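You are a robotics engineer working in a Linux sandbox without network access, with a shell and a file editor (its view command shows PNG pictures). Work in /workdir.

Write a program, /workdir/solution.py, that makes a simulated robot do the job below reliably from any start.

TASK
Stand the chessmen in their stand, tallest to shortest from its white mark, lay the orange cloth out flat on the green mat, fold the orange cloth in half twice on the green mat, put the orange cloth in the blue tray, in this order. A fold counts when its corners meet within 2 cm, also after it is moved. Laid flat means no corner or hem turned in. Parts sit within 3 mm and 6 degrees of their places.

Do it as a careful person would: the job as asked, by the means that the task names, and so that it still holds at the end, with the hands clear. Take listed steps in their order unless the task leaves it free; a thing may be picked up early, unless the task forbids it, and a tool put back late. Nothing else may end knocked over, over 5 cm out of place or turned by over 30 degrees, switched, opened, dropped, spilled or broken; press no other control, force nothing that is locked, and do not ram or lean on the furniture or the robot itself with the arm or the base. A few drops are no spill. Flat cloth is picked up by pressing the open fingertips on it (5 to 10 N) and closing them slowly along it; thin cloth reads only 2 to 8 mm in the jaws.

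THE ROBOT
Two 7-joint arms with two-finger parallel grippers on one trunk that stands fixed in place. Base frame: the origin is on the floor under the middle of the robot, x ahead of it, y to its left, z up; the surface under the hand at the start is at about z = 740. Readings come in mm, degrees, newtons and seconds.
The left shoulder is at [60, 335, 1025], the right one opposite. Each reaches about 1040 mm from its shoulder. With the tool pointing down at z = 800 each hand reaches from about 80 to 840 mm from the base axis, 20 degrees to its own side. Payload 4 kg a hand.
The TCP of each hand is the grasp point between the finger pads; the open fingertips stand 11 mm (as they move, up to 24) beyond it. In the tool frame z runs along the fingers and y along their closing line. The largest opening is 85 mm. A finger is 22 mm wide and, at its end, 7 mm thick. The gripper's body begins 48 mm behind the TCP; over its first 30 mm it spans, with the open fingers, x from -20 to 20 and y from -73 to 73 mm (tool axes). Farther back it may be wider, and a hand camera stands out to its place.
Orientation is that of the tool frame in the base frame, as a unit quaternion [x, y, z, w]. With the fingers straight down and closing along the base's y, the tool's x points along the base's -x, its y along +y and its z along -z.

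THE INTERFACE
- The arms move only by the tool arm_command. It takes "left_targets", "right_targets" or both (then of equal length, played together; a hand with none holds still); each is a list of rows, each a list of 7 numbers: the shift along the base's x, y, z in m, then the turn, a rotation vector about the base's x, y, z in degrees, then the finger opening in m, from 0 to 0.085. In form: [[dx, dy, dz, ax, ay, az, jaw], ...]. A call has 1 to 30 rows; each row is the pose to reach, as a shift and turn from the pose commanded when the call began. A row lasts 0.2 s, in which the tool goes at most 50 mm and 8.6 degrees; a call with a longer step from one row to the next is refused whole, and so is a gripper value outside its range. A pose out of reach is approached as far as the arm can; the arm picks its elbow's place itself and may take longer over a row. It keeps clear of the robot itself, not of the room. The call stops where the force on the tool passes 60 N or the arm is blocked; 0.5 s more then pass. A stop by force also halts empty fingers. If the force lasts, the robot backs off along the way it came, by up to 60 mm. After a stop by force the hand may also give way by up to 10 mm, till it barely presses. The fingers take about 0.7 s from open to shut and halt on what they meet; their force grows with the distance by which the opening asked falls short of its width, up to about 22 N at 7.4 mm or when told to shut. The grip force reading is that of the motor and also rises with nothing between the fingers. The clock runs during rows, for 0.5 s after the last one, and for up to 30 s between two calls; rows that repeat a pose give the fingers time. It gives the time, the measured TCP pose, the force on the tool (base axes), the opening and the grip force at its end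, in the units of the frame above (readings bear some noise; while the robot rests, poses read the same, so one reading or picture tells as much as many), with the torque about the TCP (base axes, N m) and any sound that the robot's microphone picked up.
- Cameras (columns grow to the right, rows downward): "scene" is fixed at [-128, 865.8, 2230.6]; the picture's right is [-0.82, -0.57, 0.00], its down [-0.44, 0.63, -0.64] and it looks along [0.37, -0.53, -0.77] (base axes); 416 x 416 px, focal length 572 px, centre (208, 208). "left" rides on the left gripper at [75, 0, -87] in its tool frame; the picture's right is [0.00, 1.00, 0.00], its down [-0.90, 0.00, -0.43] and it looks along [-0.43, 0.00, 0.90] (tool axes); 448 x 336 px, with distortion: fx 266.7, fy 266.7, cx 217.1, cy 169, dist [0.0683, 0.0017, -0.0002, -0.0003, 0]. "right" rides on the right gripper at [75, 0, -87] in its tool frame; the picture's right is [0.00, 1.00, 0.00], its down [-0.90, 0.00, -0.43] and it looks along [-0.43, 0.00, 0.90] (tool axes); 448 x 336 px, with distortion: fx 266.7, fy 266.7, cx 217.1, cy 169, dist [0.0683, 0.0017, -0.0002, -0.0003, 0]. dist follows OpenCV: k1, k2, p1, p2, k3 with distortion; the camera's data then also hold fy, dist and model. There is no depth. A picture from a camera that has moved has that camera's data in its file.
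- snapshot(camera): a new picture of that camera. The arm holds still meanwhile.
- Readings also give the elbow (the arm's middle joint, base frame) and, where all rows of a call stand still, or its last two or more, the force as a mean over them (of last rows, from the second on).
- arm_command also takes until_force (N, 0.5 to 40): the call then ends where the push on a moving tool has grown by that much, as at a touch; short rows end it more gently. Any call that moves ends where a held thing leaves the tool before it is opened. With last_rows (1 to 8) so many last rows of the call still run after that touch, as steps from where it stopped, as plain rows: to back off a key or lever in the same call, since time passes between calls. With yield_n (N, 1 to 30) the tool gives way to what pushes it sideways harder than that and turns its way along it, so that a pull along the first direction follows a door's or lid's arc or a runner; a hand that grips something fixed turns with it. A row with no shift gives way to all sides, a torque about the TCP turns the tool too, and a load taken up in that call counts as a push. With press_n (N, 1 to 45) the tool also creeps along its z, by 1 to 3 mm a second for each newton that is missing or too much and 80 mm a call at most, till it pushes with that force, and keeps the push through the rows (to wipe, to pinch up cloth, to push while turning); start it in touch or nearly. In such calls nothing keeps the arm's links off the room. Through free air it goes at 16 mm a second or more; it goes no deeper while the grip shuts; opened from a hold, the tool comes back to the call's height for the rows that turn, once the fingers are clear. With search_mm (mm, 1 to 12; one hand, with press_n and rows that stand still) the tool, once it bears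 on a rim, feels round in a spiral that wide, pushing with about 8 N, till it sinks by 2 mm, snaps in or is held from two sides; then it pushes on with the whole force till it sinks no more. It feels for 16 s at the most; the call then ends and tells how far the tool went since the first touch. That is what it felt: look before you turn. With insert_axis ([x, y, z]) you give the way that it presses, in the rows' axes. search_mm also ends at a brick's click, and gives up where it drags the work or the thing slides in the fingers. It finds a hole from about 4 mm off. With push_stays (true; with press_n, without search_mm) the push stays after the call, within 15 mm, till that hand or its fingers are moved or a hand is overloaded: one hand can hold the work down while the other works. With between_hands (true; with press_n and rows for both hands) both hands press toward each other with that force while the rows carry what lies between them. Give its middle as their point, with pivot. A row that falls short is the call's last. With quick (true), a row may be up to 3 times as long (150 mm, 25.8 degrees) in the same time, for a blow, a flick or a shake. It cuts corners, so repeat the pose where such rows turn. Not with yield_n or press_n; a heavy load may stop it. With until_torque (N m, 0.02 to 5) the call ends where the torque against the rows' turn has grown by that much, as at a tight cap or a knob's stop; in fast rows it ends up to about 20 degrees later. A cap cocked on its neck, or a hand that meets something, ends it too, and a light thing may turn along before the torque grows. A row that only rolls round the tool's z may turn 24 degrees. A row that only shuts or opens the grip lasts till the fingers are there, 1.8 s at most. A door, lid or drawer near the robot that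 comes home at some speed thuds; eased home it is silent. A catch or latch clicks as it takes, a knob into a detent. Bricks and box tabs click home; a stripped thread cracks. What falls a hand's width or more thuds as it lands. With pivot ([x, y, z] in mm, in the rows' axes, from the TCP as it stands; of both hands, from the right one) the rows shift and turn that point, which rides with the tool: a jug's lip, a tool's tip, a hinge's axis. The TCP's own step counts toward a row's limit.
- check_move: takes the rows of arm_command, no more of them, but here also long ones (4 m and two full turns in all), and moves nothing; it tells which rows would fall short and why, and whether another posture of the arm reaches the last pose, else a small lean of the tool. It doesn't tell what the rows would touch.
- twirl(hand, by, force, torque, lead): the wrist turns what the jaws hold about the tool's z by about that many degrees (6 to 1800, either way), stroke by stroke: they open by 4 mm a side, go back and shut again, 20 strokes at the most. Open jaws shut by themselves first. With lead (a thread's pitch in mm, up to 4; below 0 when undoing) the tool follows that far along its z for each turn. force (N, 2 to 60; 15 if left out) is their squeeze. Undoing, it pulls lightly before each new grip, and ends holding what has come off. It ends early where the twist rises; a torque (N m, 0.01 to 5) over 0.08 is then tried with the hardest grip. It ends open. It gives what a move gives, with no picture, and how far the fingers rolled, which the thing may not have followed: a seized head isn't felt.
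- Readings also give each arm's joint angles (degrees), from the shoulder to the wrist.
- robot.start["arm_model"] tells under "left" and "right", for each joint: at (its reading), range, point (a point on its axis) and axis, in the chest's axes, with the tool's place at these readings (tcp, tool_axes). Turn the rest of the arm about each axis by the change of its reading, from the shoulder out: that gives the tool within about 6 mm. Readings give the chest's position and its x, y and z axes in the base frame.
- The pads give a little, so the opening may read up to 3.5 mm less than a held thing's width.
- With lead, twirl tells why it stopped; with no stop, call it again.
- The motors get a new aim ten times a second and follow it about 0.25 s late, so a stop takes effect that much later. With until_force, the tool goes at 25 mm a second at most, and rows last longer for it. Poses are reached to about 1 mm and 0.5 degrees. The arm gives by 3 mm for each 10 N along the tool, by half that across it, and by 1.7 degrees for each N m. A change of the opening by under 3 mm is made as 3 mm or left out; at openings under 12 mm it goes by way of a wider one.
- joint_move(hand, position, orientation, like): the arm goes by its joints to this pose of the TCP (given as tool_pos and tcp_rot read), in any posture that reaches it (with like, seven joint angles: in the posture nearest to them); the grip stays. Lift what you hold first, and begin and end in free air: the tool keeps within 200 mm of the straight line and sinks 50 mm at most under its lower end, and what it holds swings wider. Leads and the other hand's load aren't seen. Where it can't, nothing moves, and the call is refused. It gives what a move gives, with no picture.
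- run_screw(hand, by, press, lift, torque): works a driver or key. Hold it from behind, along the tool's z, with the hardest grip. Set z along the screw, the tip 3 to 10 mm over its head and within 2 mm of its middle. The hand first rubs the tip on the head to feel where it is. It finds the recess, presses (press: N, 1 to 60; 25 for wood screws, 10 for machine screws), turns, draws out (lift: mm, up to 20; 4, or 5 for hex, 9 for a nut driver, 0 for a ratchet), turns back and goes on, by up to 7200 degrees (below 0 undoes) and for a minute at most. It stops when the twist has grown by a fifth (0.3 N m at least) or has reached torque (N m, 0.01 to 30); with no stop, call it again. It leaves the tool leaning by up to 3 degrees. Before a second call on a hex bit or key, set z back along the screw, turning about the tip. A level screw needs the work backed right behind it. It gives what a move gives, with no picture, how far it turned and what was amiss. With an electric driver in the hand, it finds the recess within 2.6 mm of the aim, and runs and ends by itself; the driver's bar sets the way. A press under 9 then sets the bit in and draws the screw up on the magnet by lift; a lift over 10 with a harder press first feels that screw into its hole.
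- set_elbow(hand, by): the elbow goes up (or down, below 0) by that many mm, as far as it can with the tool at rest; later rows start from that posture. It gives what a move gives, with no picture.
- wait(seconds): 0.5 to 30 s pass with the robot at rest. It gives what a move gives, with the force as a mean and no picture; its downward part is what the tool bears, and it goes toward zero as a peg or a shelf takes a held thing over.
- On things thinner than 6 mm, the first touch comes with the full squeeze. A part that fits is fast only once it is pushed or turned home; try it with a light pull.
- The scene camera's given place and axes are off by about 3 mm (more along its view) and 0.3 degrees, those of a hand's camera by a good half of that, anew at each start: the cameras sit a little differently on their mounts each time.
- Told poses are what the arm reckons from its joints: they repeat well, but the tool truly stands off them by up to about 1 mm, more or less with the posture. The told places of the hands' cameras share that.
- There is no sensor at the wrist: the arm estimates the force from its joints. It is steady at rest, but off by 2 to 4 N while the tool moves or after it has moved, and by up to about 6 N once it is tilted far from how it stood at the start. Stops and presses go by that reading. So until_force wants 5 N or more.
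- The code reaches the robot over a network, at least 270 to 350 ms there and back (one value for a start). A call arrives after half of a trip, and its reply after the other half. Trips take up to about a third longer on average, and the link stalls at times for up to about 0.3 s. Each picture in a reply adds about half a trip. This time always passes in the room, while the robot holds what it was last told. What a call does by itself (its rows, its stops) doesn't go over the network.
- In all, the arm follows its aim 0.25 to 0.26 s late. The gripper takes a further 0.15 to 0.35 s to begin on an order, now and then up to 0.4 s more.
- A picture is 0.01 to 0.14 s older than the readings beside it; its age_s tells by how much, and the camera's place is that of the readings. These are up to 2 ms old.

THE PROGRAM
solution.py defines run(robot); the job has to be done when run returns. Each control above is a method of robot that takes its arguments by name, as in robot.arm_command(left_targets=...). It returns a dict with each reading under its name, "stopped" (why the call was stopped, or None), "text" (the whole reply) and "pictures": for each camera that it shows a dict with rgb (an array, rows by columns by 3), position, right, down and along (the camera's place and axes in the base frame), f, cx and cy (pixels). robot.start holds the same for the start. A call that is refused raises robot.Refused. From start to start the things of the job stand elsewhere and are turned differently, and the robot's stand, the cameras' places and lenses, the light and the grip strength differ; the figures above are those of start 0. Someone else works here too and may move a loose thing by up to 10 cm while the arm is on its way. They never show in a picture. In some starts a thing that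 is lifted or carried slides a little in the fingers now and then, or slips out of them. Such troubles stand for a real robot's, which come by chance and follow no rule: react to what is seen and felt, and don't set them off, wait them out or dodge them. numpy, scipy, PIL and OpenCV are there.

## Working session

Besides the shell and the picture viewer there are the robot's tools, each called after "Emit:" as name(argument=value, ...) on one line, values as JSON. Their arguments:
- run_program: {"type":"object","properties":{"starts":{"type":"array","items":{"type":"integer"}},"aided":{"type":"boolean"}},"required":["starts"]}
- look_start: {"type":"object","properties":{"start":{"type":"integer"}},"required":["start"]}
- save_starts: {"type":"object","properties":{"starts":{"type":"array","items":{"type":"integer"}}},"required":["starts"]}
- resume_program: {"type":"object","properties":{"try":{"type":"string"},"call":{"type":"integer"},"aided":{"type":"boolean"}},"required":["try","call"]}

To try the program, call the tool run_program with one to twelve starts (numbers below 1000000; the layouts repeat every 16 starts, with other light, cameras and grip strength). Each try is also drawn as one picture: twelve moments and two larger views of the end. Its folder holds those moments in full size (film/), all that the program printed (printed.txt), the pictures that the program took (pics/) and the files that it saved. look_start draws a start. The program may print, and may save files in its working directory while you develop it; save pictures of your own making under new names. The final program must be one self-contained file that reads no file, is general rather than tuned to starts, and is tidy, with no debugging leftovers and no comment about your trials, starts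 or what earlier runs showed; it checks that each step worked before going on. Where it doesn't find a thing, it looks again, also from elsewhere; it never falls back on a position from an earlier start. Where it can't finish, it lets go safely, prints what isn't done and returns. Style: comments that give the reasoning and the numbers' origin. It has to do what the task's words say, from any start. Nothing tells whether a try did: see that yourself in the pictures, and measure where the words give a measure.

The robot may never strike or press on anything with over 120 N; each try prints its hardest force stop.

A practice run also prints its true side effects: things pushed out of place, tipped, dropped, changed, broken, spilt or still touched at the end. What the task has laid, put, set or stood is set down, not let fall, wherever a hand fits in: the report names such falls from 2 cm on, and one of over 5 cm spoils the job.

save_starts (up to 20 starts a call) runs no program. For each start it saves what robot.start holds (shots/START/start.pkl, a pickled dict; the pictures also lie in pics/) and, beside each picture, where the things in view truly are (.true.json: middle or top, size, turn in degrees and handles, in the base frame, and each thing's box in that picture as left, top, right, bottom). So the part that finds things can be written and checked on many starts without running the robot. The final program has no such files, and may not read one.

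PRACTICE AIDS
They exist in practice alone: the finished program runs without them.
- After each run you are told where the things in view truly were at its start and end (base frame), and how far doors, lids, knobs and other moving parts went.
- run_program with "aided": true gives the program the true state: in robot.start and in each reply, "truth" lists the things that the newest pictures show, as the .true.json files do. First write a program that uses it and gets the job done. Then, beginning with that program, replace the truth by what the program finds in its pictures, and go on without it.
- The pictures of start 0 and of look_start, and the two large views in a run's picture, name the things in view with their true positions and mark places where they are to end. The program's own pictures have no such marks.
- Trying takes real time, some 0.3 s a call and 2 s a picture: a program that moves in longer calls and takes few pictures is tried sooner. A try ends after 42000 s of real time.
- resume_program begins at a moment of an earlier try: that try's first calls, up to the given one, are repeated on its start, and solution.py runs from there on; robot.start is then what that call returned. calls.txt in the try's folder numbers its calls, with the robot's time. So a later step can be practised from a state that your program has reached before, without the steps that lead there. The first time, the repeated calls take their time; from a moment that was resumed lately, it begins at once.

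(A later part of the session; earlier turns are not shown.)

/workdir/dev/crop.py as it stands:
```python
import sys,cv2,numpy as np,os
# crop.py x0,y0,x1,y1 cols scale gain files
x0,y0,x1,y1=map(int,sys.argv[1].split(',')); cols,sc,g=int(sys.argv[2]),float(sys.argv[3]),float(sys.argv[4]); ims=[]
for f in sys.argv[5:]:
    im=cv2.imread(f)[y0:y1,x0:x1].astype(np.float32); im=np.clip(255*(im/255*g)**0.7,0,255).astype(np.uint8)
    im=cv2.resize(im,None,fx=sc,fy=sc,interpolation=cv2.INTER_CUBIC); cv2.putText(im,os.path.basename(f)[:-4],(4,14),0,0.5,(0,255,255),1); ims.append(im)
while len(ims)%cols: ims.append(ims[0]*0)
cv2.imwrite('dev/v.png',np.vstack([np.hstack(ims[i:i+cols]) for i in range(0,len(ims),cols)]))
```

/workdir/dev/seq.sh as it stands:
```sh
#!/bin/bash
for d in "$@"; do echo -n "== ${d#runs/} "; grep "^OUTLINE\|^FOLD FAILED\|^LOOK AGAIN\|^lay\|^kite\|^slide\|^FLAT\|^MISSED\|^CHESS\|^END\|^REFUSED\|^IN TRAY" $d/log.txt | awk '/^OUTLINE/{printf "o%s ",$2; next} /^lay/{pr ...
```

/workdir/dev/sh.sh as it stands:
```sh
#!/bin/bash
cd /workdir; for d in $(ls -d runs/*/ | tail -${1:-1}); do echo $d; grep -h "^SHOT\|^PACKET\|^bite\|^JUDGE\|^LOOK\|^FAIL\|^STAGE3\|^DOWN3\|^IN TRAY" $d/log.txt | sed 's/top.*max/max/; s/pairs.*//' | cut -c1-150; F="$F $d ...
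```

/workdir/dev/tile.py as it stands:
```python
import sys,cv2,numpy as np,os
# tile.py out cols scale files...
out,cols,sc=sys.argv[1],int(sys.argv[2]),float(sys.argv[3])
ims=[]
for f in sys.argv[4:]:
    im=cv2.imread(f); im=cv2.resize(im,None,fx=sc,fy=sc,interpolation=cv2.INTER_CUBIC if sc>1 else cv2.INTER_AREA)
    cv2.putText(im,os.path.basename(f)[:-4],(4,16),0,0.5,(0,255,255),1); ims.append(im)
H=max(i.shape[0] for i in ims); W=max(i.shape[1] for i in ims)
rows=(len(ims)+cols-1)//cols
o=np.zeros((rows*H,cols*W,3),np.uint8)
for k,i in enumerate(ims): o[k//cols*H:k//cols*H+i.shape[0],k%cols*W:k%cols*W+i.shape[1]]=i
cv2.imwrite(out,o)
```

Emit:
resume_program(try="130_start163", call=302, aided=true)

```text
start 163: the program ran to its end; ended at 685 s after 36 calls; force stops 0; side effects: none; picture: runs/139_start163/film.png
truly, at the start (base frame, mm): walnut display stand middle [556.0, 436.0, 750.0], turned 88.0 degrees; brass king middle [423.0, 389.0, 780.0], turned -68.0 degrees; brass queen middle [491.0, 298.0, 775.0], turned -144.0 degrees; brass bishop middle [433.0, 323.0, 770.0], turned 145.0 degrees; brass rook middle [494.0, 459.0, 765.0], turned 119.0 degrees; brass pawn middle [385.0, 316.0, 761.0], turned -42.0 degrees; brass pawn middle [375.0, 395.0, 761.0], turned 166.0 degrees; orange cloth middle [663.0, -273.0, 756.0], its own corners [[614.0, -178.0, 756.0], [564.0, -277.0, 741.0], [772.0, -310.0, 741.0], [747.0, -177.0, 741.0]], 38% lying open; green mat top [462.0, 70.0, 744.0], turned 90.0 degrees; blue tray top [413.0, -266.0, 744.0], turned 76.0 degrees; blue tray middle [413.0, -266.0, 752.0], turned -104.0 degrees; chessmen leaflet middle [736.0, 370.0, 873.0], turned -90.0 degrees
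truly, at the end (base frame, mm): walnut display stand middle [556.0, 436.0, 750.0], turned 88.0 degrees; brass king middle [552.0, 332.0, 792.0], turned -62.0 degrees; brass queen middle [554.0, 373.0, 787.0], turned -140.0 degrees; brass bishop middle [555.0, 415.0, 782.0], turned 151.0 degrees; brass rook middle [557.0, 457.0, 777.0], turned 127.0 degrees; brass pawn middle [561.0, 541.0, 773.0], turned -32.0 degrees; brass pawn middle [559.0, 499.0, 773.0], turned 173.0 degrees; orange cloth middle [415.0, -265.0, 748.0], its own corners [[365.0, -180.0, 747.0], [370.0, -177.0, 749.0], [369.0, -179.0, 751.0], [367.0, -182.0, 745.0]], 27% lying open; green mat top [462.0, 70.0, 744.0], turned 90.0 degrees; blue tray top [413.0, -266.0, 744.0], turned 76.0 degrees; blue tray middle [413.0, -266.0, 752.0], turned -104.0 degrees; chessmen leaflet middle [736.0, 370.0, 873.0], turned -90.0 degrees
DONE
```

Emit:
resume_program(try="130_start161", call=361, aided=true)

```text
start 161: the program ran to its end; ended at 855 s after 35 calls; force stops 0; side effects: none; picture: runs/140_start161/film.png
truly, at the start (base frame, mm): walnut display stand middle [588.0, 250.0, 750.0], turned -93.0 degrees; brass king middle [432.0, 146.0, 780.0], turned -103.0 degrees; brass queen middle [446.0, 99.0, 775.0], turned 20.0 degrees; brass bishop middle [511.0, 252.0, 770.0], turned 147.0 degrees; brass rook middle [691.0, 120.0, 765.0], turned 0.0 degrees; brass pawn middle [395.0, 243.0, 761.0], turned -156.0 degrees; brass pawn middle [639.0, 93.0, 761.0], turned 7.0 degrees; orange cloth middle [746.0, -413.0, 760.0], its own corners [[632.0, -375.0, 763.0], [663.0, -449.0, 753.0], [861.0, -411.0, 741.0], [727.0, -330.0, 754.0]], 29% lying open; green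 mat top [562.0, -130.0, 744.0], turned 90.0 degrees; blue tray top [492.0, -479.0, 744.0], turned 97.0 degrees; blue tray middle [492.0, -479.0, 752.0], turned -83.0 degrees; chessmen leaflet middle [836.0, 170.0, 873.0], turned -90.0 degrees
truly, at the end (base frame, mm): walnut display stand middle [588.0, 250.0, 750.0], turned -93.0 degrees; brass king middle [594.0, 355.0, 792.0], turned -94.0 degrees; brass queen middle [592.0, 313.0, 787.0], turned 24.0 degrees; brass bishop middle [590.0, 271.0, 782.0], turned 151.0 degrees; brass rook middle [588.0, 229.0, 777.0], turned 7.0 degrees; brass pawn middle [585.0, 188.0, 773.0], turned -151.0 degrees; brass pawn middle [583.0, 146.0, 773.0], turned 15.0 degrees; orange cloth middle [494.0, -473.0, 748.0], its own corners [[420.0, -406.0, 747.0], [423.0, -403.0, 747.0], [422.0, -404.0, 749.0], [422.0, -410.0, 745.0]], 26% lying open; green mat top [562.0, -130.0, 744.0], turned 90.0 degrees; blue tray top [492.0, -479.0, 744.0], turned 97.0 degrees; blue tray middle [492.0, -479.0, 752.0], turned -83.0 degrees
DONE
```

```bash
cd /workdir; bash dev/sh.sh 3 4
```

```text
runs/138_start165/
PACKET c680 21.60 85.20 [[[371 54 747] [380 58 748] [378 55 749] [374 53 745]] max 9.85 
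SHOT 1 go [442.2 -90.7 749.2] 37.90 [[[371 54 747] [380 58 748] [378 55 749] [374 53 745]] max 9.85 
bite [442. -96.] 747.88 50.00
SHOT 2 drawn [443.5 -68.3 746.2] 38.40 [[[371 54 747] [380 59 748] [379 56 749] [374 53 745]] max 10.30 
SHOT 3 go [443.4 -68.2 748.7] 37.90 [[[371 54 747] [380 59 748] [378 56 749] [374 53 745]] max 10.30 
SHOT 4 bitten [442.8 -66. 761.2] 5.50 [[[372 56 747] [381 60 748] [379 57 749] [374 54 745]] max 9.85 
STAGE3 c713 21.60 5.30 [[[331 -48 747] [340 -43 748] [337 -44 749] [334 -50 745]] max 10.30 
DOWN3 c720 21.60 5.30 [[[365 -246 747] [372 -242 748] [370 -242 749] [367 -248 745]] max 8.06 
JUDGE [9.09] [151. 151.9] 8.00 [[[365 -246 747] [372 -242 748] [369 -243 749] [367 -248 745]] max 8.06 
IN TRAY [-68.3 -80.5] [88.4 80.8] -5.00
runs/139_start163/
PACKET c636 22.10 85.20 [[[321 86 747] [326 91 749] [326 86 751] [324 87 745]] max 7.07 
SHOT 1 go [385.8 -60.3 748.5] 38.40 [[[321 87 747] [326 91 749] [325 86 751] [324 87 745]] max 6.40 
bite [386.2 -64.5] 747.89 50.00
SHOT 2 drawn [387.2 -37.7 746. ] 39.10 [[[321 87 747] [326 92 750] [325 87 751] [324 87 745]] max 7.07 
SHOT 3 go [387.9 -35.6 749.1] 38.40 [[[321 87 747] [326 91 749] [325 87 751] [324 87 745]] max 6.40 
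SHOT 4 bitten [388. -34.7 762.8] 4.10 [[[322 87 747] [326 92 750] [326 88 751] [324 87 745]] max 6.40 
STAGE3 c663 22.10 4.10 [[[383 -12 747] [387 -7 749] [386 -10 751] [385 -11 745]] max 6.40 
DOWN3 c670 22.10 4.10 [[[365 -180 747] [370 -177 749] [369 -178 751] [367 -182 745]] max 5.83 
JUDGE [4.43] [150.8 152.9] -15.95 [[[365 -180 747] [370 -177 749] [369 -179 751] [367 -182 745]] max 5.83 
IN TRAY [-71.6 -79.1] [80.8 77.6] -1.95
runs/140_start161/
PACKET c800 22.60 85.10 [[[425 -19 747] [429 -16 747] [427 -20 749] [426 -23 745]] max 7.62 
SHOT 1 go [489.5 -168.6 748.9] 38.10 [[[425 -19 747] [429 -16 747] [427 -20 749] [426 -23 745]] max 7.62 
bite [489.4 -173.4] 747.97 50.00
SHOT 2 drawn [490.5 -146.7 745.8] 39.20 [[[425 -19 747] [430 -14 747] [429 -15 748] [426 -23 745]] max 9.85 
SHOT 3 go [491.1 -144.7 748.9] 38.10 [[[425 -19 747] [430 -14 747] [428 -16 748] [426 -23 745]] max 9.85 
SHOT 4 bitten [491.2 -143.2 762. ] 5.50 [[[425 -18 747] [430 -13 747] [429 -14 748] [426 -22 745]] max 9.85 
STAGE3 c834 22.60 5.50 [[[399 -208 746] [403 -203 747] [402 -204 748] [401 -212 745]] max 9.22 
DOWN3 c841 22.60 5.20 [[[420 -406 747] [423 -403 747] [422 -403 749] [421 -410 745]] max 7.28 
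JUDGE [3.51] [150. 152.6] 2.63 [[[420 -406 747] [423 -403 747] [422 -404 749] [422 -410 745]] max 7.07 
IN TRAY [-72.8 -77.9] [84.7 83.4] -4.17
```

View /workdir/dev/v.png

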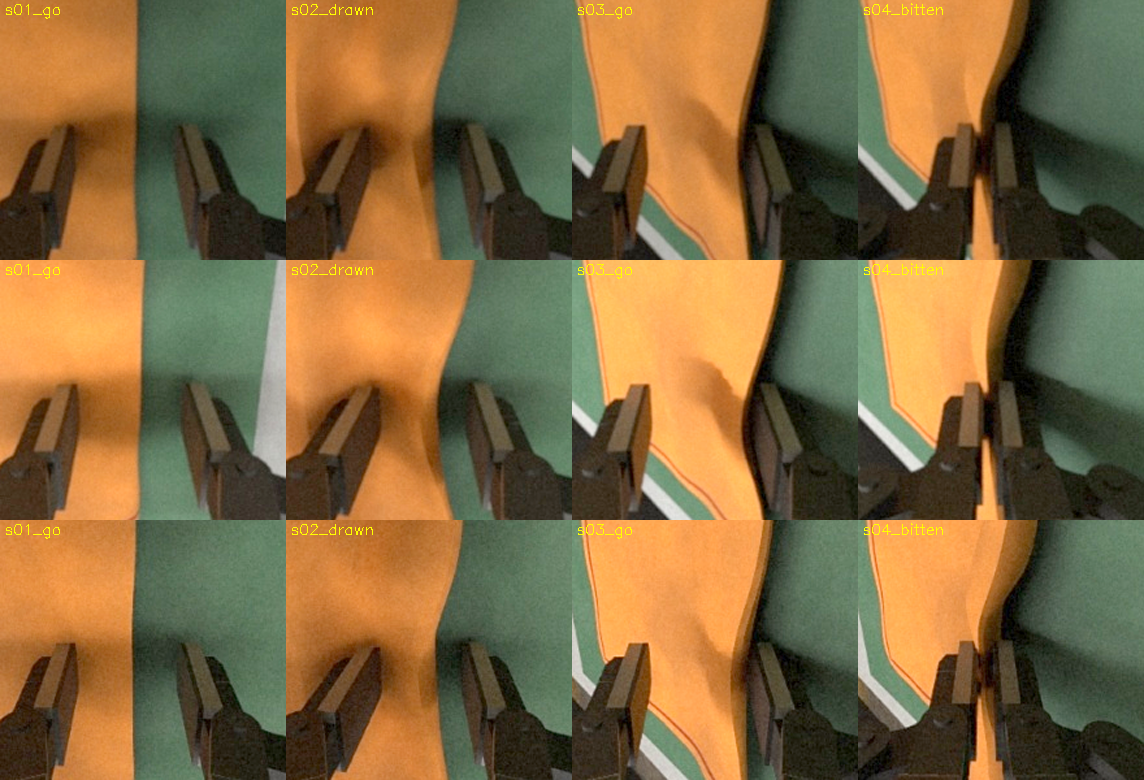

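```bash
cd /workdir && bash dev/seq.sh runs/130_start166 runs/130_start170; grep "^OUTLINE" runs/130_start166/log.txt runs/130_start170/log.txt | grep -v False | cut -c11-140; python3 dev/tile.py dev/v.png 6 0.55 $(ls runs/130_start166/map_*scan.jpg | head -24)
```

```text
== 130_start166 [CHESS 239.20] o0.32 K o0.55 lay208 [LOOK AGAIN the cloth isn't all on the mat] o0.76 lay200 [LOOK AGAIN the cloth isn't all on the mat] o0.81 lay198 [LOOK AGAIN the cloth isn't all on the mat] o0.91 lay175 o0.92 lay189 [LOOK AGAIN the cloth isn't all on the mat] o0.92 lay198 o0.97 sssso0.99 lay198 o0.89 lay198 o0.99 ssss[LOOK AGAIN the cloth isn't all on the mat] o0.99 lay200 o0.88 lay202 o0.99 sssso1.00 lay198 o0.88 lay229 o0.98 sssso1.00 lay202 o0.91 lay200 o0.98 ssss[LOOK AGAIN the cloth isn't all on the mat] o1.00 lay202 o0.95 lay201 o0.90 lay199 [LOOK AGAIN the cloth isn't all on the mat] o0.97 lay192 o0.97 sssso1.00 FLAT1809 [FOLD FAILED the cloth doesn't lie neatly folded 1992.10] [LOOK AGAIN the cloth doesn't lie neatly folded] o0.27 sK o0.40 K [LOOK AGAIN the cloth isn't all on the mat] o0.66 lay208 o0.95 sssso0.97 lay200 o0.97 ssss[END 2482.70] 
== 130_start170 [CHESS 231.50] o0.34 K o0.55 miss K [LOOK AGAIN the cloth isn't in the fingers] o0.32 sK o0.62 lay199 o0.94 sssso0.96 lay201 o0.92 lay200 o0.91 lay204 o0.95 lay199 o0.88 lay168 o0.70 lay222 o0.76 lay173 o0.82 K o0.31 sK o0.66 K o0.31 lay220 o0.62 K o0.49 lay258 [LOOK AGAIN the cloth isn't all on the mat] o0.56 miss miss [LOOK AGAIN the arms would meet] o0.52 [LOOK AGAIN the arms would meet] o0.50 [LOOK AGAIN the arms would meet] o0.49 [LOOK AGAIN the arms would meet] o0.49 K o0.62 K o0.31 smiss K o0.46 K o0.30 sK [LOOK AGAIN there is no room beside the right hand] o0.24 sK o0.32 lay190 o0.67 K [END 2455.80] 
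tart166/log.txt:OUTLINE 0.91 [[265.6 290.6 287.1 264.8] [3. -7.7 1.5 -16.9] 1 13.38]
tart166/log.txt:OUTLINE 0.92 [[294.3 286.3 263.9 274.4] [2.4 4.2 -1.5 -10.5] 0 -21.00]
tart166/log.txt:OUTLINE 0.92 [[295.5 288.3 254.6 285.1] [7.7 4.6 1.8 -5.3] 15 -0.53]
tart166/log.txt:OUTLINE 0.97 [[294.2 284.8 291.7 290.3] [-0.4 6.6 11.4 5.3] 0 -21.00]
tart166/log.txt:OUTLINE 0.99 [[296.1 293.4 296.2 291.8] [1.3 4.4 16.5 4.1] 0 -19.02]
tart166/log.txt:OUTLINE 0.89 [[284. 293.5 257.6 257.1] [9.4 4.2 3. -2.6] 45 -2.40]
tart166/log.txt:OUTLINE 0.99 [[297.7 283.7 291.6 293.3] [2.6 3.3 10.9 2.8] 0 -25.00]
tart166/log.txt:OUTLINE 0.99 [[297.8 288. 294.3 293.6] [3.2 2.9 12.8 4. ] 0 -24.00]
tart166/log.txt:OUTLINE 0.88 [[268.4 295.9 297.7 271.4] [-1.2 24.6 3.7 12.6] 100 -14.76]
tart166/log.txt:OUTLINE 0.99 [[287. 288.3 297.9 294.4] [-4.4 3.1 13.6 4.2] 0 -22.00]
tart166/log.txt:OUTLINE 1.00 [[294.5 292.7 297. 294.9] [0.6 4. 14.8 2.9] 0 -23.00]
tart166/log.txt:OUTLINE 0.88 [[262.6 300.7 266.8 267.9] [11.5 6.8 1.9 -4.6] 103 -1.57]
tart166/log.txt:OUTLINE 0.98 [[292.3 291.8 294.6 290. ] [-7.2 10.4 12.1 6.3] 0 -11.02]
tart166/log.txt:OUTLINE 1.00 [[296.4 291.8 296.9 293.4] [-5. 4.3 14.3 4.4] 0 -9.61]
tart166/log.txt:OUTLINE 0.91 [[257.8 295.2 298.9 266.2] [-2.7 6.8 4. 14.5] 66 -15.00]
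tart166/log.txt:OUTLINE 0.98 [[289.9 292. 296.8 291. ] [-4.5 6.6 13.7 4.8] 0 -24.00]
tart166/log.txt:OUTLINE 1.00 [[294.5 292.7 296.9 292.8] [-4. 4.9 14.2 5.6] 0 -16.57]
tart166/log.txt:OUTLINE 0.95 [[279.8 296.9 295.8 266.6] [5.9 7.2 2.9 10.3] 64 -17.00]
tart166/log.txt:OUTLINE 0.90 [[234.4 292.3 293.9 286.7] [-0.4 4.7 2.6 -1.3] 0 6.41]
tart166/log.txt:OUTLINE 0.97 [[290.5 285.7 297.3 283.5] [-10.4 12. 2.1 10.5] 0 1.15]
tart166/log.txt:OUTLINE 0.97 [[282.2 288. 296.3 288. ] [4.2 3.6 1.4 5.3] 0 -22.33]
tart166/log.txt:OUTLINE 1.00 [[294.7 294.1 297.1 288.7] [0.7 5.1 2.3 3.4] 0 -19.00]
tart166/log.txt:OUTLINE 0.95 [[288.2 284.6 297.3 270.7] [-2.2 17.1 0.5 0.8] 11 -27.62]
tart166/log.txt:OUTLINE 0.97 [[293.7 295. 295.9 276. ] [-1.4 24.1 0.9 -0.4] 37 -11.00]
tart166/log.txt:OUTLINE 0.97 [[290.3 291.6 299.1 291.8] [16.2 8.9 3.4 6.7] 0 -9.00]
tart170/log.txt:OUTLINE 0.94 [[295. 287.7 266. 279.2] [2. 16.3 9.7 -9.7] 12 -17.33]
tart170/log.txt:OUTLINE 0.96 [[297.3 295.4 258.8 284.4] [4.9 10.4 7.8 -2.5] 0 10.78]
tart170/log.txt:OUTLINE 0.92 [[280.9 286.8 271.8 298.5] [16.2 3.9 11.3 6.7] 180 -22.77]
tart170/log.txt:OUTLINE 0.91 [[296.1 279.1 228.9 286.9] [2.8 5.1 -7.9 -2.5] 26 -7.04]
tart170/log.txt:OUTLINE 0.95 [[279.9 268.7 295.7 295.1] [5.5 1.1 4.4 2.3] 72 -21.07]
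tart170/log.txt:OUTLINE 0.88 [[267.2 263.1 291.1 263.9] [1.6 -3.2 6.7 5. ] 0 -9.51]
```

View /workdir/dev/v.png

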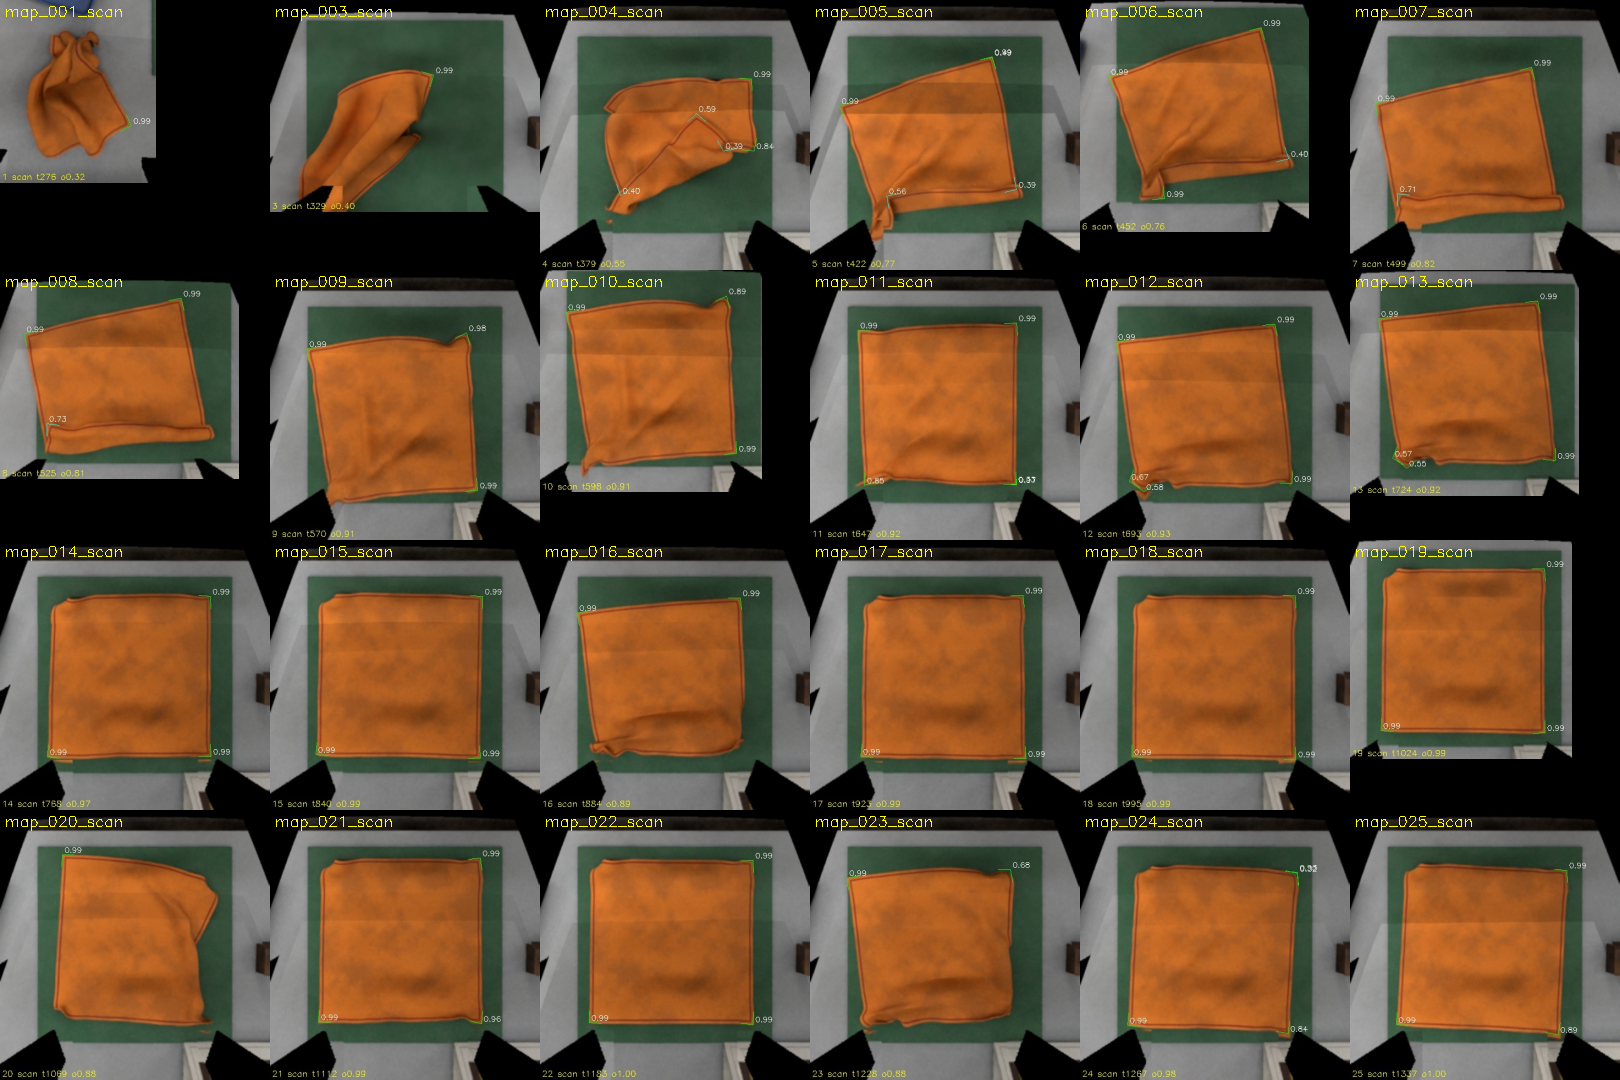

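```bash
cd /workdir && awk '/^MAP 11 /{p=1} /^MAP 14 /{print; exit} p' runs/130_start166/log.txt | cut -c1-190 | grep -v "^   go t[0-9]* r \[[0-9]* -\?[0-9]* 94[0-9]\]" | head -70; python3 dev/tile.py dev/v.png 3 1.1 runs/130_start166/map_01[248]_scan.jpg
```

```text
MAP 11 scan t647 open 0.92 [[[463 99] 0.99 F ] [[476 -190] 0.99 F ] [[757 99] 0.97 F ] [[758 -178] 0.85 F ] [[756 97] 0.33 F ]] | None
OUTLINE 0.92 [[294.3 286.3 263.9 274.4] [2.4 4.2 -1.5 -10.5] 0 -21.00]
 hem [[710.8 96.5] [511.1 97.5]] 296.83 282.81
 hem [[511.1 97.5] [710.8 96.5]] 296.83 86.34
 hem [[465. 49.3] [477.9 -139.4]] 289.18 278.11
 hem [[755. 47.5] [745.2 -129.4]] 277.19 221.84
 hem [[529.8 -186.5] [697.4 -180.5]] 267.10 236.68
 hem [[697.4 -180.5] [529.8 -186.5]] 267.10 -59.06
  go t652 l [481 52 861] y90 l7 F [-0.9 1.7 -2.3] w50.4 r [493 -141 861] y-84 l7 F [1.2 0.5 -0.4] w50.0
  go t654 l [479 52 768] y90 l8 F [-0.5 1.2 -0.7] w50.4 r [493 -140 768] y-84 l7 F [0.5 0.1 0. ] w50.0
  press t656 l [481 51 766] y90 l8 F [-1.7 2. 6.8] w50.8 r [495 -140 766] y-84 l7 F [1.3 -1.8 5.8] w50.4
  pinch t664 l [483 51 770] y90 l7 F [0.5 1.4 6.5] w3.6 r [494 -139 770] y-84 l7 F [0.9 -0.8 7.2] w2.4
  lifted t667 l [480 51 793] y90 l8 F [-1.3 -0.4 -2.2] w2.4 r [493 -140 795] y-84 l7 F [0.9 1.5 -1.2] w2.4
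  go t670 l [425 57 1064] y90 l7 F [-1.2 -0.3 -1. ] w2.4 r [425 -135 1064] y-90 l8 F [0.9 1. -0.4] w2.4
  taut t672 l [425 62 1064] y90 l8 F [-1.1 -2.5 -1.4] w2.4 r [425 -137 1064] y-90 l8 F [0.2 3.1 0.4] w2.4
lay True 189.46 [48.5 48.6] 0.04
  go t676 l [706 59 775] y90 l7 F [-1.3 -2.6 0.1] w2.4 r [706 -136 776] y-90 l7 F [1. 3.7 1.1] w2.4
  let go t679 l [749 61 866] y90 l9 F [-1.8 1.3 -0.7] w45.2 r [750 -137 865] y-90 l7 F [-0.5 -0.1 0.4] w45.6
  go t688 r [669 -32 944] y0 l0 F [0.3 0. 0.1] w85.2
  go t691 r [621 -32 944] y0 l0 F [0.2 0.5 0.4] w85.2
  go t693 r [485 -31 944] y0 l0 F [1.9 0. -1.3] w85.2
MAP 12 scan t693 open 0.93 [[[465 77] 0.99 F ] [[497 -212] 0.99 F ] [[755 109] 0.99 F ] [[751 -187] 0.67 F ] [[770 -160] 0.58 F ]] | None
LOOK AGAIN the cloth isn't all on the mat
  go t719 r [514 -54 944] y-0 l1 F [-0.7 0.4 -2.1] w85.2
  go t722 r [624 -55 945] y0 l0 F [-0.1 0.3 -1. ] w85.2
  go t724 r [683 -55 944] y0 l0 F [-1.4 -0.7 -0.8] w85.2
MAP 13 scan t724 open 0.92 [[[465 78] 0.99 F ] [[497 -211] 0.99 F ] [[755 110] 0.99 F ] [[751 -186] 0.57 F ] [[769 -160] 0.55 F ]] | None
OUTLINE 0.92 [[295.5 288.3 254.6 285.1] [7.7 4.6 1.8 -5.3] 15 -0.53]
 hem [[710.6 105. ] [512.2 83.8]] 298.88 284.23
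 hem [[512.2 83.8] [710.6 105. ]] 298.88 49.25
 hem [[470.9 29.2] [492.1 -161.2]] 291.63 287.89
 hem [[756.7 62.8] [752. -137.4]] 263.36 163.31
 hem [[545.5 -203.3] [701.9 -182.2]] 257.74 173.34
 hem [[701.9 -182.2] [545.5 -203.3]] 257.74 -248.54
  go t728 l [485 32 861] y96 l6 F [-1.3 0.5 -1.9] w50.4 r [507 -163 861] y-85 l7 F [0.7 0.4 -0.6] w50.4
  go t731 l [486 34 768] y96 l7 F [-0.5 0.5 -0.2] w50.4 r [507 -162 768] y-85 l7 F [-0.3 0.3 0.8] w50.4
  press t732 l [488 34 767] y96 l7 F [-0.5 3.3 5.9] w50.8 r [508 -161 766] y-85 l7 F [-0.1 -0.9 4.9] w50.4
  pinch t740 l [489 33 770] y96 l7 F [0.9 1.7 7.2] w2.8 r [510 -161 770] y-85 l7 F [0.8 0.9 7.4] w4.8
  lifted t742 l [486 34 793] y96 l7 F [-0.6 1.7 -1.6] w2.8 r [507 -162 793] y-85 l7 F [0.6 0.4 -1.5] w2.4
  go t745 l [424 60 1064] y90 l7 F [-0.3 0. -1.4] w2.8 r [426 -136 1064] y-90 l6 F [1. -1.3 0.8] w2.4
  taut t746 l [425 64 1064] y90 l7 F [-0.8 -3.3 -1.9] w2.8 r [424 -141 1064] y-90 l7 F [0.1 3.7 0.2] w2.4
lay True 198.76 [48.2 48.5] 0.19
  go t751 l [705 64 776] y90 l7 F [-1.1 -0.1 -0.7] w2.8 r [705 -140 775] y-90 l7 F [-1. 3.9 0.4] w2.4
  let go t753 l [748 65 866] y90 l9 F [-0.2 0.8 -1.4] w44.8 r [750 -142 864] y-90 l6 F [0.5 -0.2 0.7] w45.2
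  go t763 r [669 -32 944] y0 l0 F [1.9 1.6 -0.7] w85.2
  go t765 r [622 -31 944] y0 l0 F [1.8 0.2 -0.2] w85.2
  go t768 r [485 -32 944] y-0 l0 F [0.5 -0.7 -1.9] w85.2
MAP 14 scan t768 open 0.97 [[[469 106] 0.99 F ] [[760 107] 0.99 F ] [[761 -191] 0.99 F ]] | None
```

View /workdir/dev/v.png

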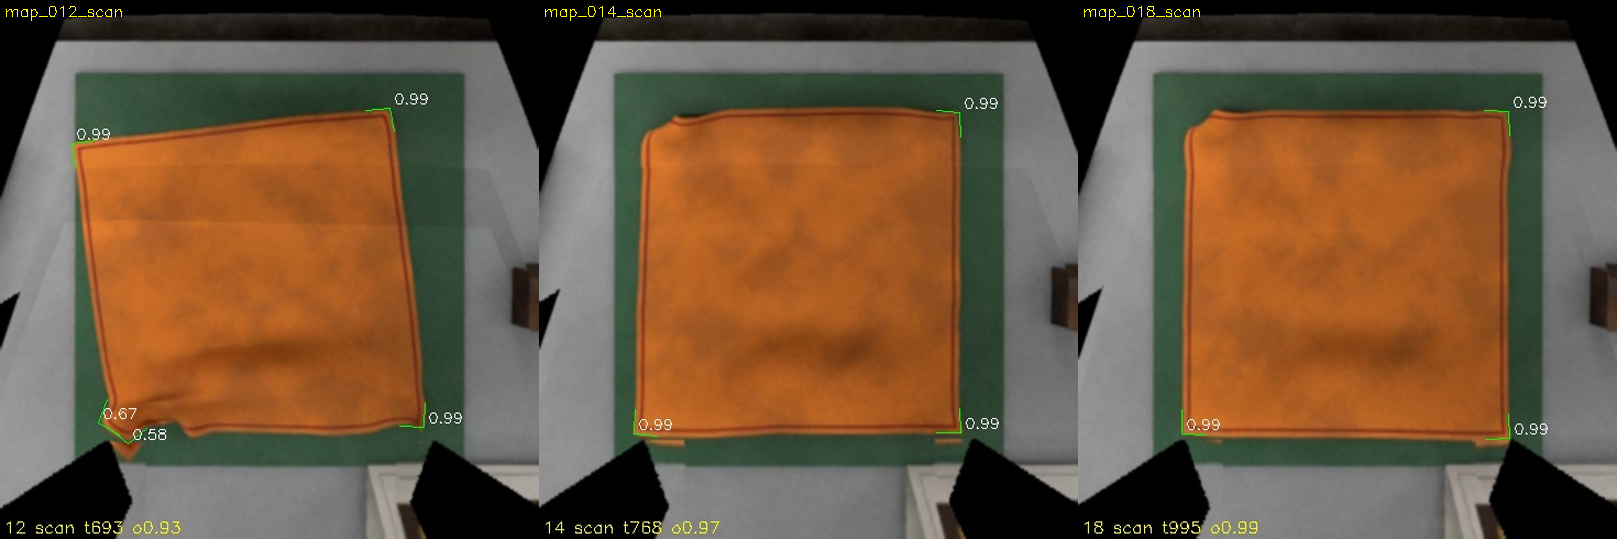

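```bash
cd /workdir && grep "^lay" runs/130_start170/log.txt | tr '\n' ';'; python3 dev/tile.py dev/v.png 7 0.47 $(ls runs/130_start170/map_*scan.jpg | head -35)
```

```text
lay True 199.81 [47.9 48.2] 0.15;lay True 201.38 [47.2 48.7] 0.74;lay False 200.84 [47.7 47.3] -0.20;lay True 204.51 [47.3 47.3] 0.03;lay False 199.54 [48. 47.5] -0.27;lay False 168.98 [48.2 48.2] 0.02;lay True 222.69 [inf inf] 0.00;lay True 173.06 [209.1 47.8] -23.43;lay True 220.34 [inf inf] 0.00;lay True 258.63 [50.6 313.1] -30.90;lay True 190.61 [48.2 219.4] 14.00;
```

View /workdir/dev/v.png

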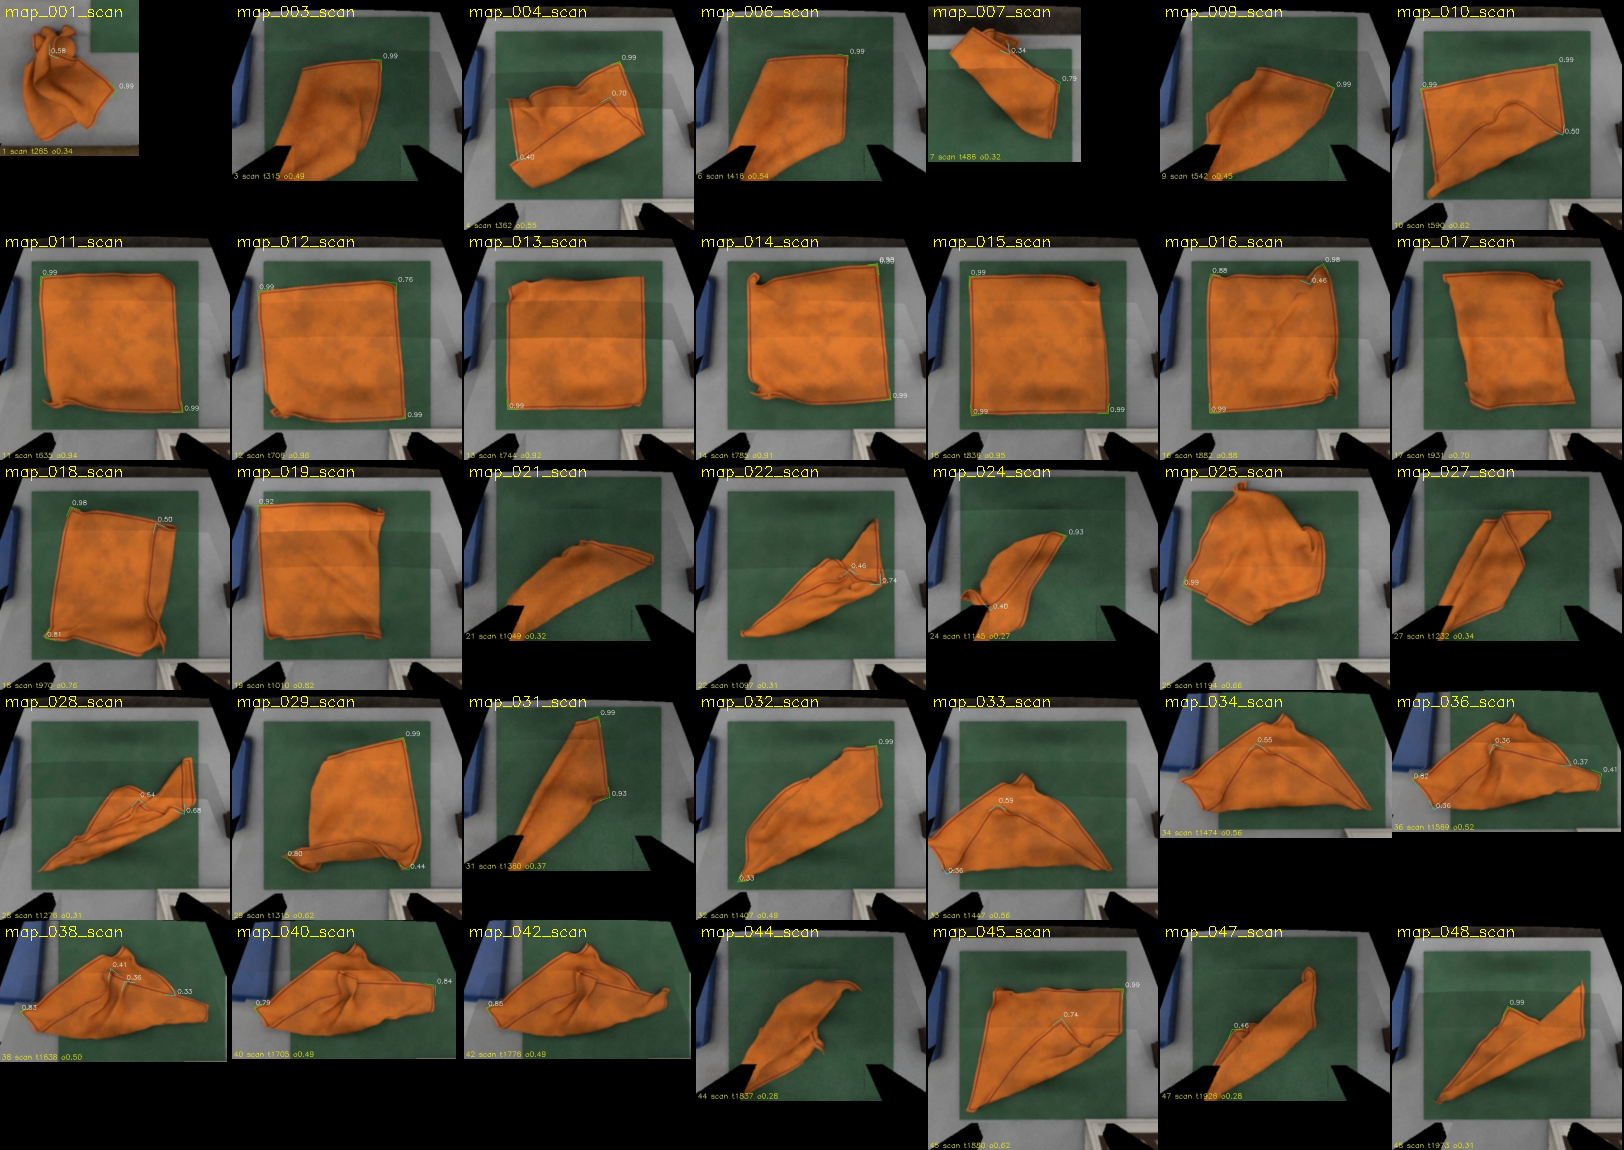

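```bash
cd /workdir && for d in $(ls -d runs/1[0-2]*_start* runs/09*_start*); do n=${d##*start}; if [ $((n%16)) = 6 -o $((n%16)) = 10 ] && grep -q "^OUTLINE" $d/log.txt 2>/dev/null; then bash dev/seq.sh $d | cut -c1-330; fi; done; for d in runs/130_*; do echo -n "${d##*start}: "; grep "^   lifted" $d/log.txt | grep -o "w[0-9.]*" | tr -d w | head -14 | tr '\n' ' '; echo; done
```

```text
== 092_start90 o0.34 K o0.55 lay253 o0.97 sssso0.98 FLAT0 [FOLD FAILED the second fold isn't neat] o0.27 K o0.39 lay240 o0.83 lay253 o0.99 sssso0.99 FLAT0 [FOLD FAILED the second fold isn't neat] o0.26 K o0.60 lay253 o0.99 sssso0.99 FLAT0 [IN TRAY [-95. -83.3] [67. 91.7] 10.71] 
== 112_start102 o0.33 K o0.56 lay253 o0.94 lay255 o1.00 sssso1.01 FLAT0 [IN TRAY [-82.4 -82.7] [73.7 79.6] 5.05] 
== 112_start106 [LOOK AGAIN stopped in row 5 (left hand): the held thing left the tool; the ] o0.33 K o0.49 lay240 o0.96 sssso0.98 FLAT0 [IN TRAY [-81.6 -81.4] [74.1 80.1] 5.00] 
== 116_start118 [CHESS 223.90] o0.32 K o0.54 lay213 o0.96 sssso0.97 FLAT456 [FOLD FAILED the top layer's corner doesn't show 605.00] o0.26 K o0.65 lay251 o0.95 lay252 o0.95 sssso0.96 lay254 o0.98 lay249 [LOOK AGAIN the cloth isn't all on the mat] o0.92 lay249 o0.99 sssso0.99 FLAT1083 [IN TRAY [-74.9 -75.3] [76.3 80.3] -0.75] [EN
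== 116_start122 [CHESS 242.60] o0.33 K o0.50 lay235 o0.87 lay252 o0.96 sssso0.98 FLAT540 [IN TRAY [-74.2 -79.7] [75.2 74.3] 1.42] [END 794.70] 
== 125_start134 o0.32 K o0.54 lay177 o0.84 lay199 o0.98 sssso1.00 FLAT285 [FOLD FAILED the packet isn't in the fingers 471.60] o0.25 K o0.34 K [LOOK AGAIN the cloth isn't all on the mat] o0.28 K [LOOK AGAIN the cloth isn't all on the mat] o0.30 K o0.29 K o0.32 K [LOOK AGAIN the cloth isn't all on the mat] o0.30 K o0.30 K [LOOK A
== 125_start138 o0.34 K o0.69 lay183 o0.89 lay198 o0.97 sssso0.98 FLAT271 [IN TRAY [-82.7 -85.7] [71.6 77.4] 1.84] [FOLD FAILED the cloth doesn't lie folded in the tray 473.20] o0.26 miss K o0.54 lay197 o0.69 lay199 o0.74 lay180 o0.84 lay200 o0.95 sssso0.98 FLAT859 [IN TRAY [-75.9 -80.9] [72.8 71.5] 1.19] 
== 129_start150 o0.31 K [LOOK AGAIN the cloth isn't all on the mat] o0.78 lay199 o0.97 sssso0.98 FLAT259 [FOLD FAILED stopped in row 3 (right hand): the held thing left the tool; th] o0.25 sK o0.59 miss lay230 o0.68 lay164 o0.84 lay154 [LOOK AGAIN stopped in row 4 (left hand): the force on the tool passed its l] o0.59 lay204 o0.
== 129_start154 o0.34 K o0.55 lay201 o0.88 lay200 o0.98 sssso0.99 FLAT278 [IN TRAY [-73.5 -82.2] [91.4 83.9] -7.74] 
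160: 
161: 
162: 
163: 
164: 
165: 
166: 
167: 
168: 
169: 
170: 
171: 
```

```bash
cd /workdir && python3 - <<'EOF'
import pickle,numpy as np,cv2
out=[]
for n,P in ((11,(745,-225)),(12,(755,-185)),(13,(480,-215)),(14,(725,-215)),(14,(470,-215)),(15,(480,40))):
    d=pickle.load(open('runs/130_start170/map_%03d_scan.pkl'%n,'rb'))
    best=None
    for p in d['pics']:
        v=(np.array([*P,746.])-p['position'])@p['axes'] if 'axes' in p else None
        if v is None: print(p.keys()); raise SystemExit
        u=v[:2]/v[2]*267+(217,169)
        if 35<u[0]<413 and 35<u[1]<300 and p['free'][int(u[1]),int(u[0])] and (best is None or v[2]<best[0]): best=(v[2],u,p)
    _,u,p=best; x,y=u.astype(int)
    out.append(cv2.resize(np.clip(np.float32(p['rgb'][y-35:y+35,x-35:x+35]),0,255).astype(np.uint8)[...,::-1],None,fx=3.6,fy=3.6,interpolation=cv2.INTER_CUBIC))
cv2.imwrite('dev/v.png',np.hstack(out))
EOF
```

```text
(no output)
```

View /workdir/dev/v.png

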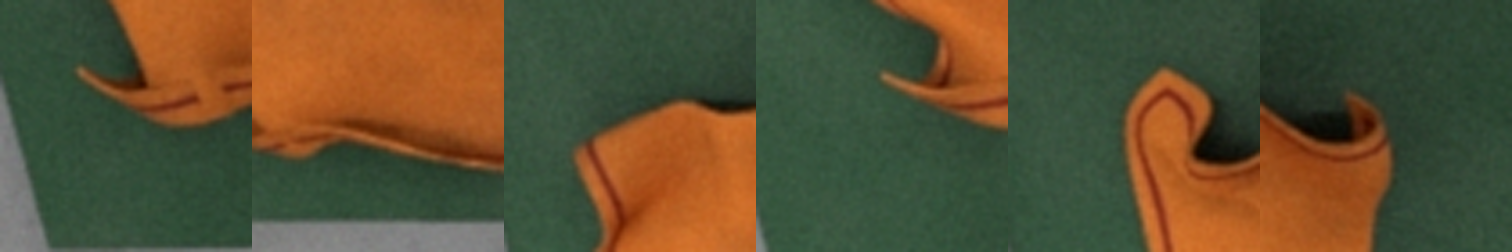

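```bash
cd /workdir && awk '$2>=766 && $2<=769' runs/130_start166/calls.txt | head; awk '$2>=838 && $2<=842' runs/130_start166/calls.txt | head -4;  grep "^FOLD FAILED" runs/130_start16[358]/log.txt runs/130_start171/log.txt; bash dev/seq.sh runs/130_start16[358] runs/130_start171; for d in runs/130_*; do echo -n "${d##*start}: "; grep "lifted t" $d/log.txt | grep -o " w[0-9.]*" | tr -d w | head -14 | tr '\n' ' '; echo; done
```

```text
369 767.6 s arm_command
370 768.0 s snapshot
408 839.5 s arm_command
409 839.9 s snapshot
runs/130_start163/log.txt:FOLD FAILED the cloth doesn't lie neatly folded 682.70
runs/130_start165/log.txt:FOLD FAILED the cloth doesn't lie neatly folded 725.40
runs/130_start165/log.txt:FOLD FAILED the cloth doesn't lie neatly folded 1928.40
runs/130_start168/log.txt:FOLD FAILED the cloth doesn't lie neatly folded 937.90
runs/130_start168/log.txt:FOLD FAILED the cloth doesn't lie neatly folded 1649.70
runs/130_start168/log.txt:FOLD FAILED the lower layer's hem wasn't taken 2136.10
runs/130_start171/log.txt:FOLD FAILED the cloth doesn't lie neatly folded 693.60
== 130_start163 [CHESS 226.40] o0.35 miss K o0.50 lay212 o0.96 sssso0.98 FLAT473 [FOLD FAILED the cloth doesn't lie neatly folded 682.70] [LOOK AGAIN the cloth doesn't lie neatly folded] o0.27 K miss K miss o0.57 lay199 o0.77 lay177 o0.93 lay189 o0.92 lay208 o0.97 sssso0.98 FLAT1126 [IN TRAY [-82.9 -81.5] [73.2 79.8] 4.13] [END 1436.20] 
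== 130_start165 [CHESS 278.60] o0.31 K o0.60 lay202 o0.98 sssso0.99 FLAT515 [FOLD FAILED the cloth doesn't lie neatly folded 725.40] [LOOK AGAIN the cloth doesn't lie neatly folded] o0.27 sK [LOOK AGAIN there is no room beside the right hand] o0.28 sK [LOOK AGAIN there is no room beside the right hand] o0.28 sK [LOOK AGAIN there is no room beside the right hand] o0.27 s[LOOK AGAIN the cloth isn't where it was] o0.27 sK o0.43 lay243 o0.98 sssso0.93 lay201 o0.82 lay208 o0.95 sssso0.99 lay202 o0.97 sssso0.98 lay200 o0.93 lay202 o0.97 sssso1.00 FLAT1700 [FOLD FAILED the cloth doesn't lie neatly folded 1928.40] [LOOK AGAIN the cloth doesn't lie neatly folded] o0.27 sK o0.50 lay183 o0.93 sssso0.98 FLAT2177 [IN TRAY [-76.8 -80.9] [72.8 73.9] 1.48] [END 2423.80] 
== 130_start168 [LOOK AGAIN stopped in row 3 (left hand): the held thing left the tool; the ] [CHESS 350.50] o0.26 K [LOOK AGAIN there is no room beside the right hand] o0.18 K o0.61 lay245 o0.69 lay197 o0.96 sssso0.99 FLAT720 [FOLD FAILED the cloth doesn't lie neatly folded 937.90] [LOOK AGAIN the cloth doesn't lie neatly folded] o0.25 s[LOOK AGAIN there is no room at the corner] o0.26 K K o0.46 K o0.29 lay205 o0.68 lay185 o0.97 sssso0.99 lay199 o0.99 sssso1.00 FLAT1486 [FOLD FAILED the cloth doesn't lie neatly folded 1649.70] [LOOK AGAIN the cloth doesn't lie neatly folded] o0.27 sK o0.61 K o0.46 lay200 o0.74 lay188 o0.96 sssso0.99 FLAT2048 [FOLD FAILED the lower layer's hem wasn't taken 2136.10] [LOOK AGAIN the lower layer's hem wasn't taken] o0.49 lay200 o0.47 K o0.48 lay215 o0.86 lay197 o0.86 lay198 [END 2435.70] 
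== 130_start171 [CHESS 228.70] o0.30 K o0.50 lay187 o0.94 sssso0.98 FLAT478 [FOLD FAILED the cloth doesn't lie neatly folded 693.60] [LOOK AGAIN the cloth doesn't lie neatly folded] o0.25 K o0.37 sK o0.61 lay223 o0.91 lay205 o0.95 sssso0.98 FLAT1082 [IN TRAY [-80.5 -75.1] [72.2 81.8] 3.06] [END 1331.40] 
160:  2.8  2.5  1.9  2.5  2.5  2.5 
161:  2.2  2.2  3.3  2.2  0.0  2.2  2.2  2.2  2.2  2.2  2.2 
162:  4.5  2.4  2.1  3.6  2.4  2.7  2.4  2.7 
163:  1.2  1.9  1.9  2.4  2.4  2.4  2.4  6.0  0.0  1.7  0.0  1.9  2.4  2.4 
164:  0.0  0.0  2.0  2.5  2.5  3.5  2.5  3.2 
165:  4.3  2.4  2.4  2.4  2.4  2.4  3.1  3.6  4.3  1.9  2.9  2.4  2.9  2.4 
166:  2.4  3.2  2.4  3.6  2.4  2.4  2.4  2.8  2.4  2.4  2.4  2.4  2.8  2.4 
167:  11.2  4.8  2.8  9.6  2.4  2.8 
168:  6.0  4.7  3.6  2.9  2.3  2.3  2.9  2.3  2.3  2.9  2.9  2.1  2.9  4.7 
169:  4.8  2.4  0.0  2.4  2.4  2.4  2.8  2.8  2.8  2.4 
170:  2.4  2.7  0.0  2.7  2.7  12.9  3.3  2.4  3.6  2.4  2.4  2.4  2.1  2.7 
171:  2.0  2.4  2.8  2.4  3.2  2.4  2.4  4.4  2.4  2.4  2.4  2.0  2.4  2.8 
```

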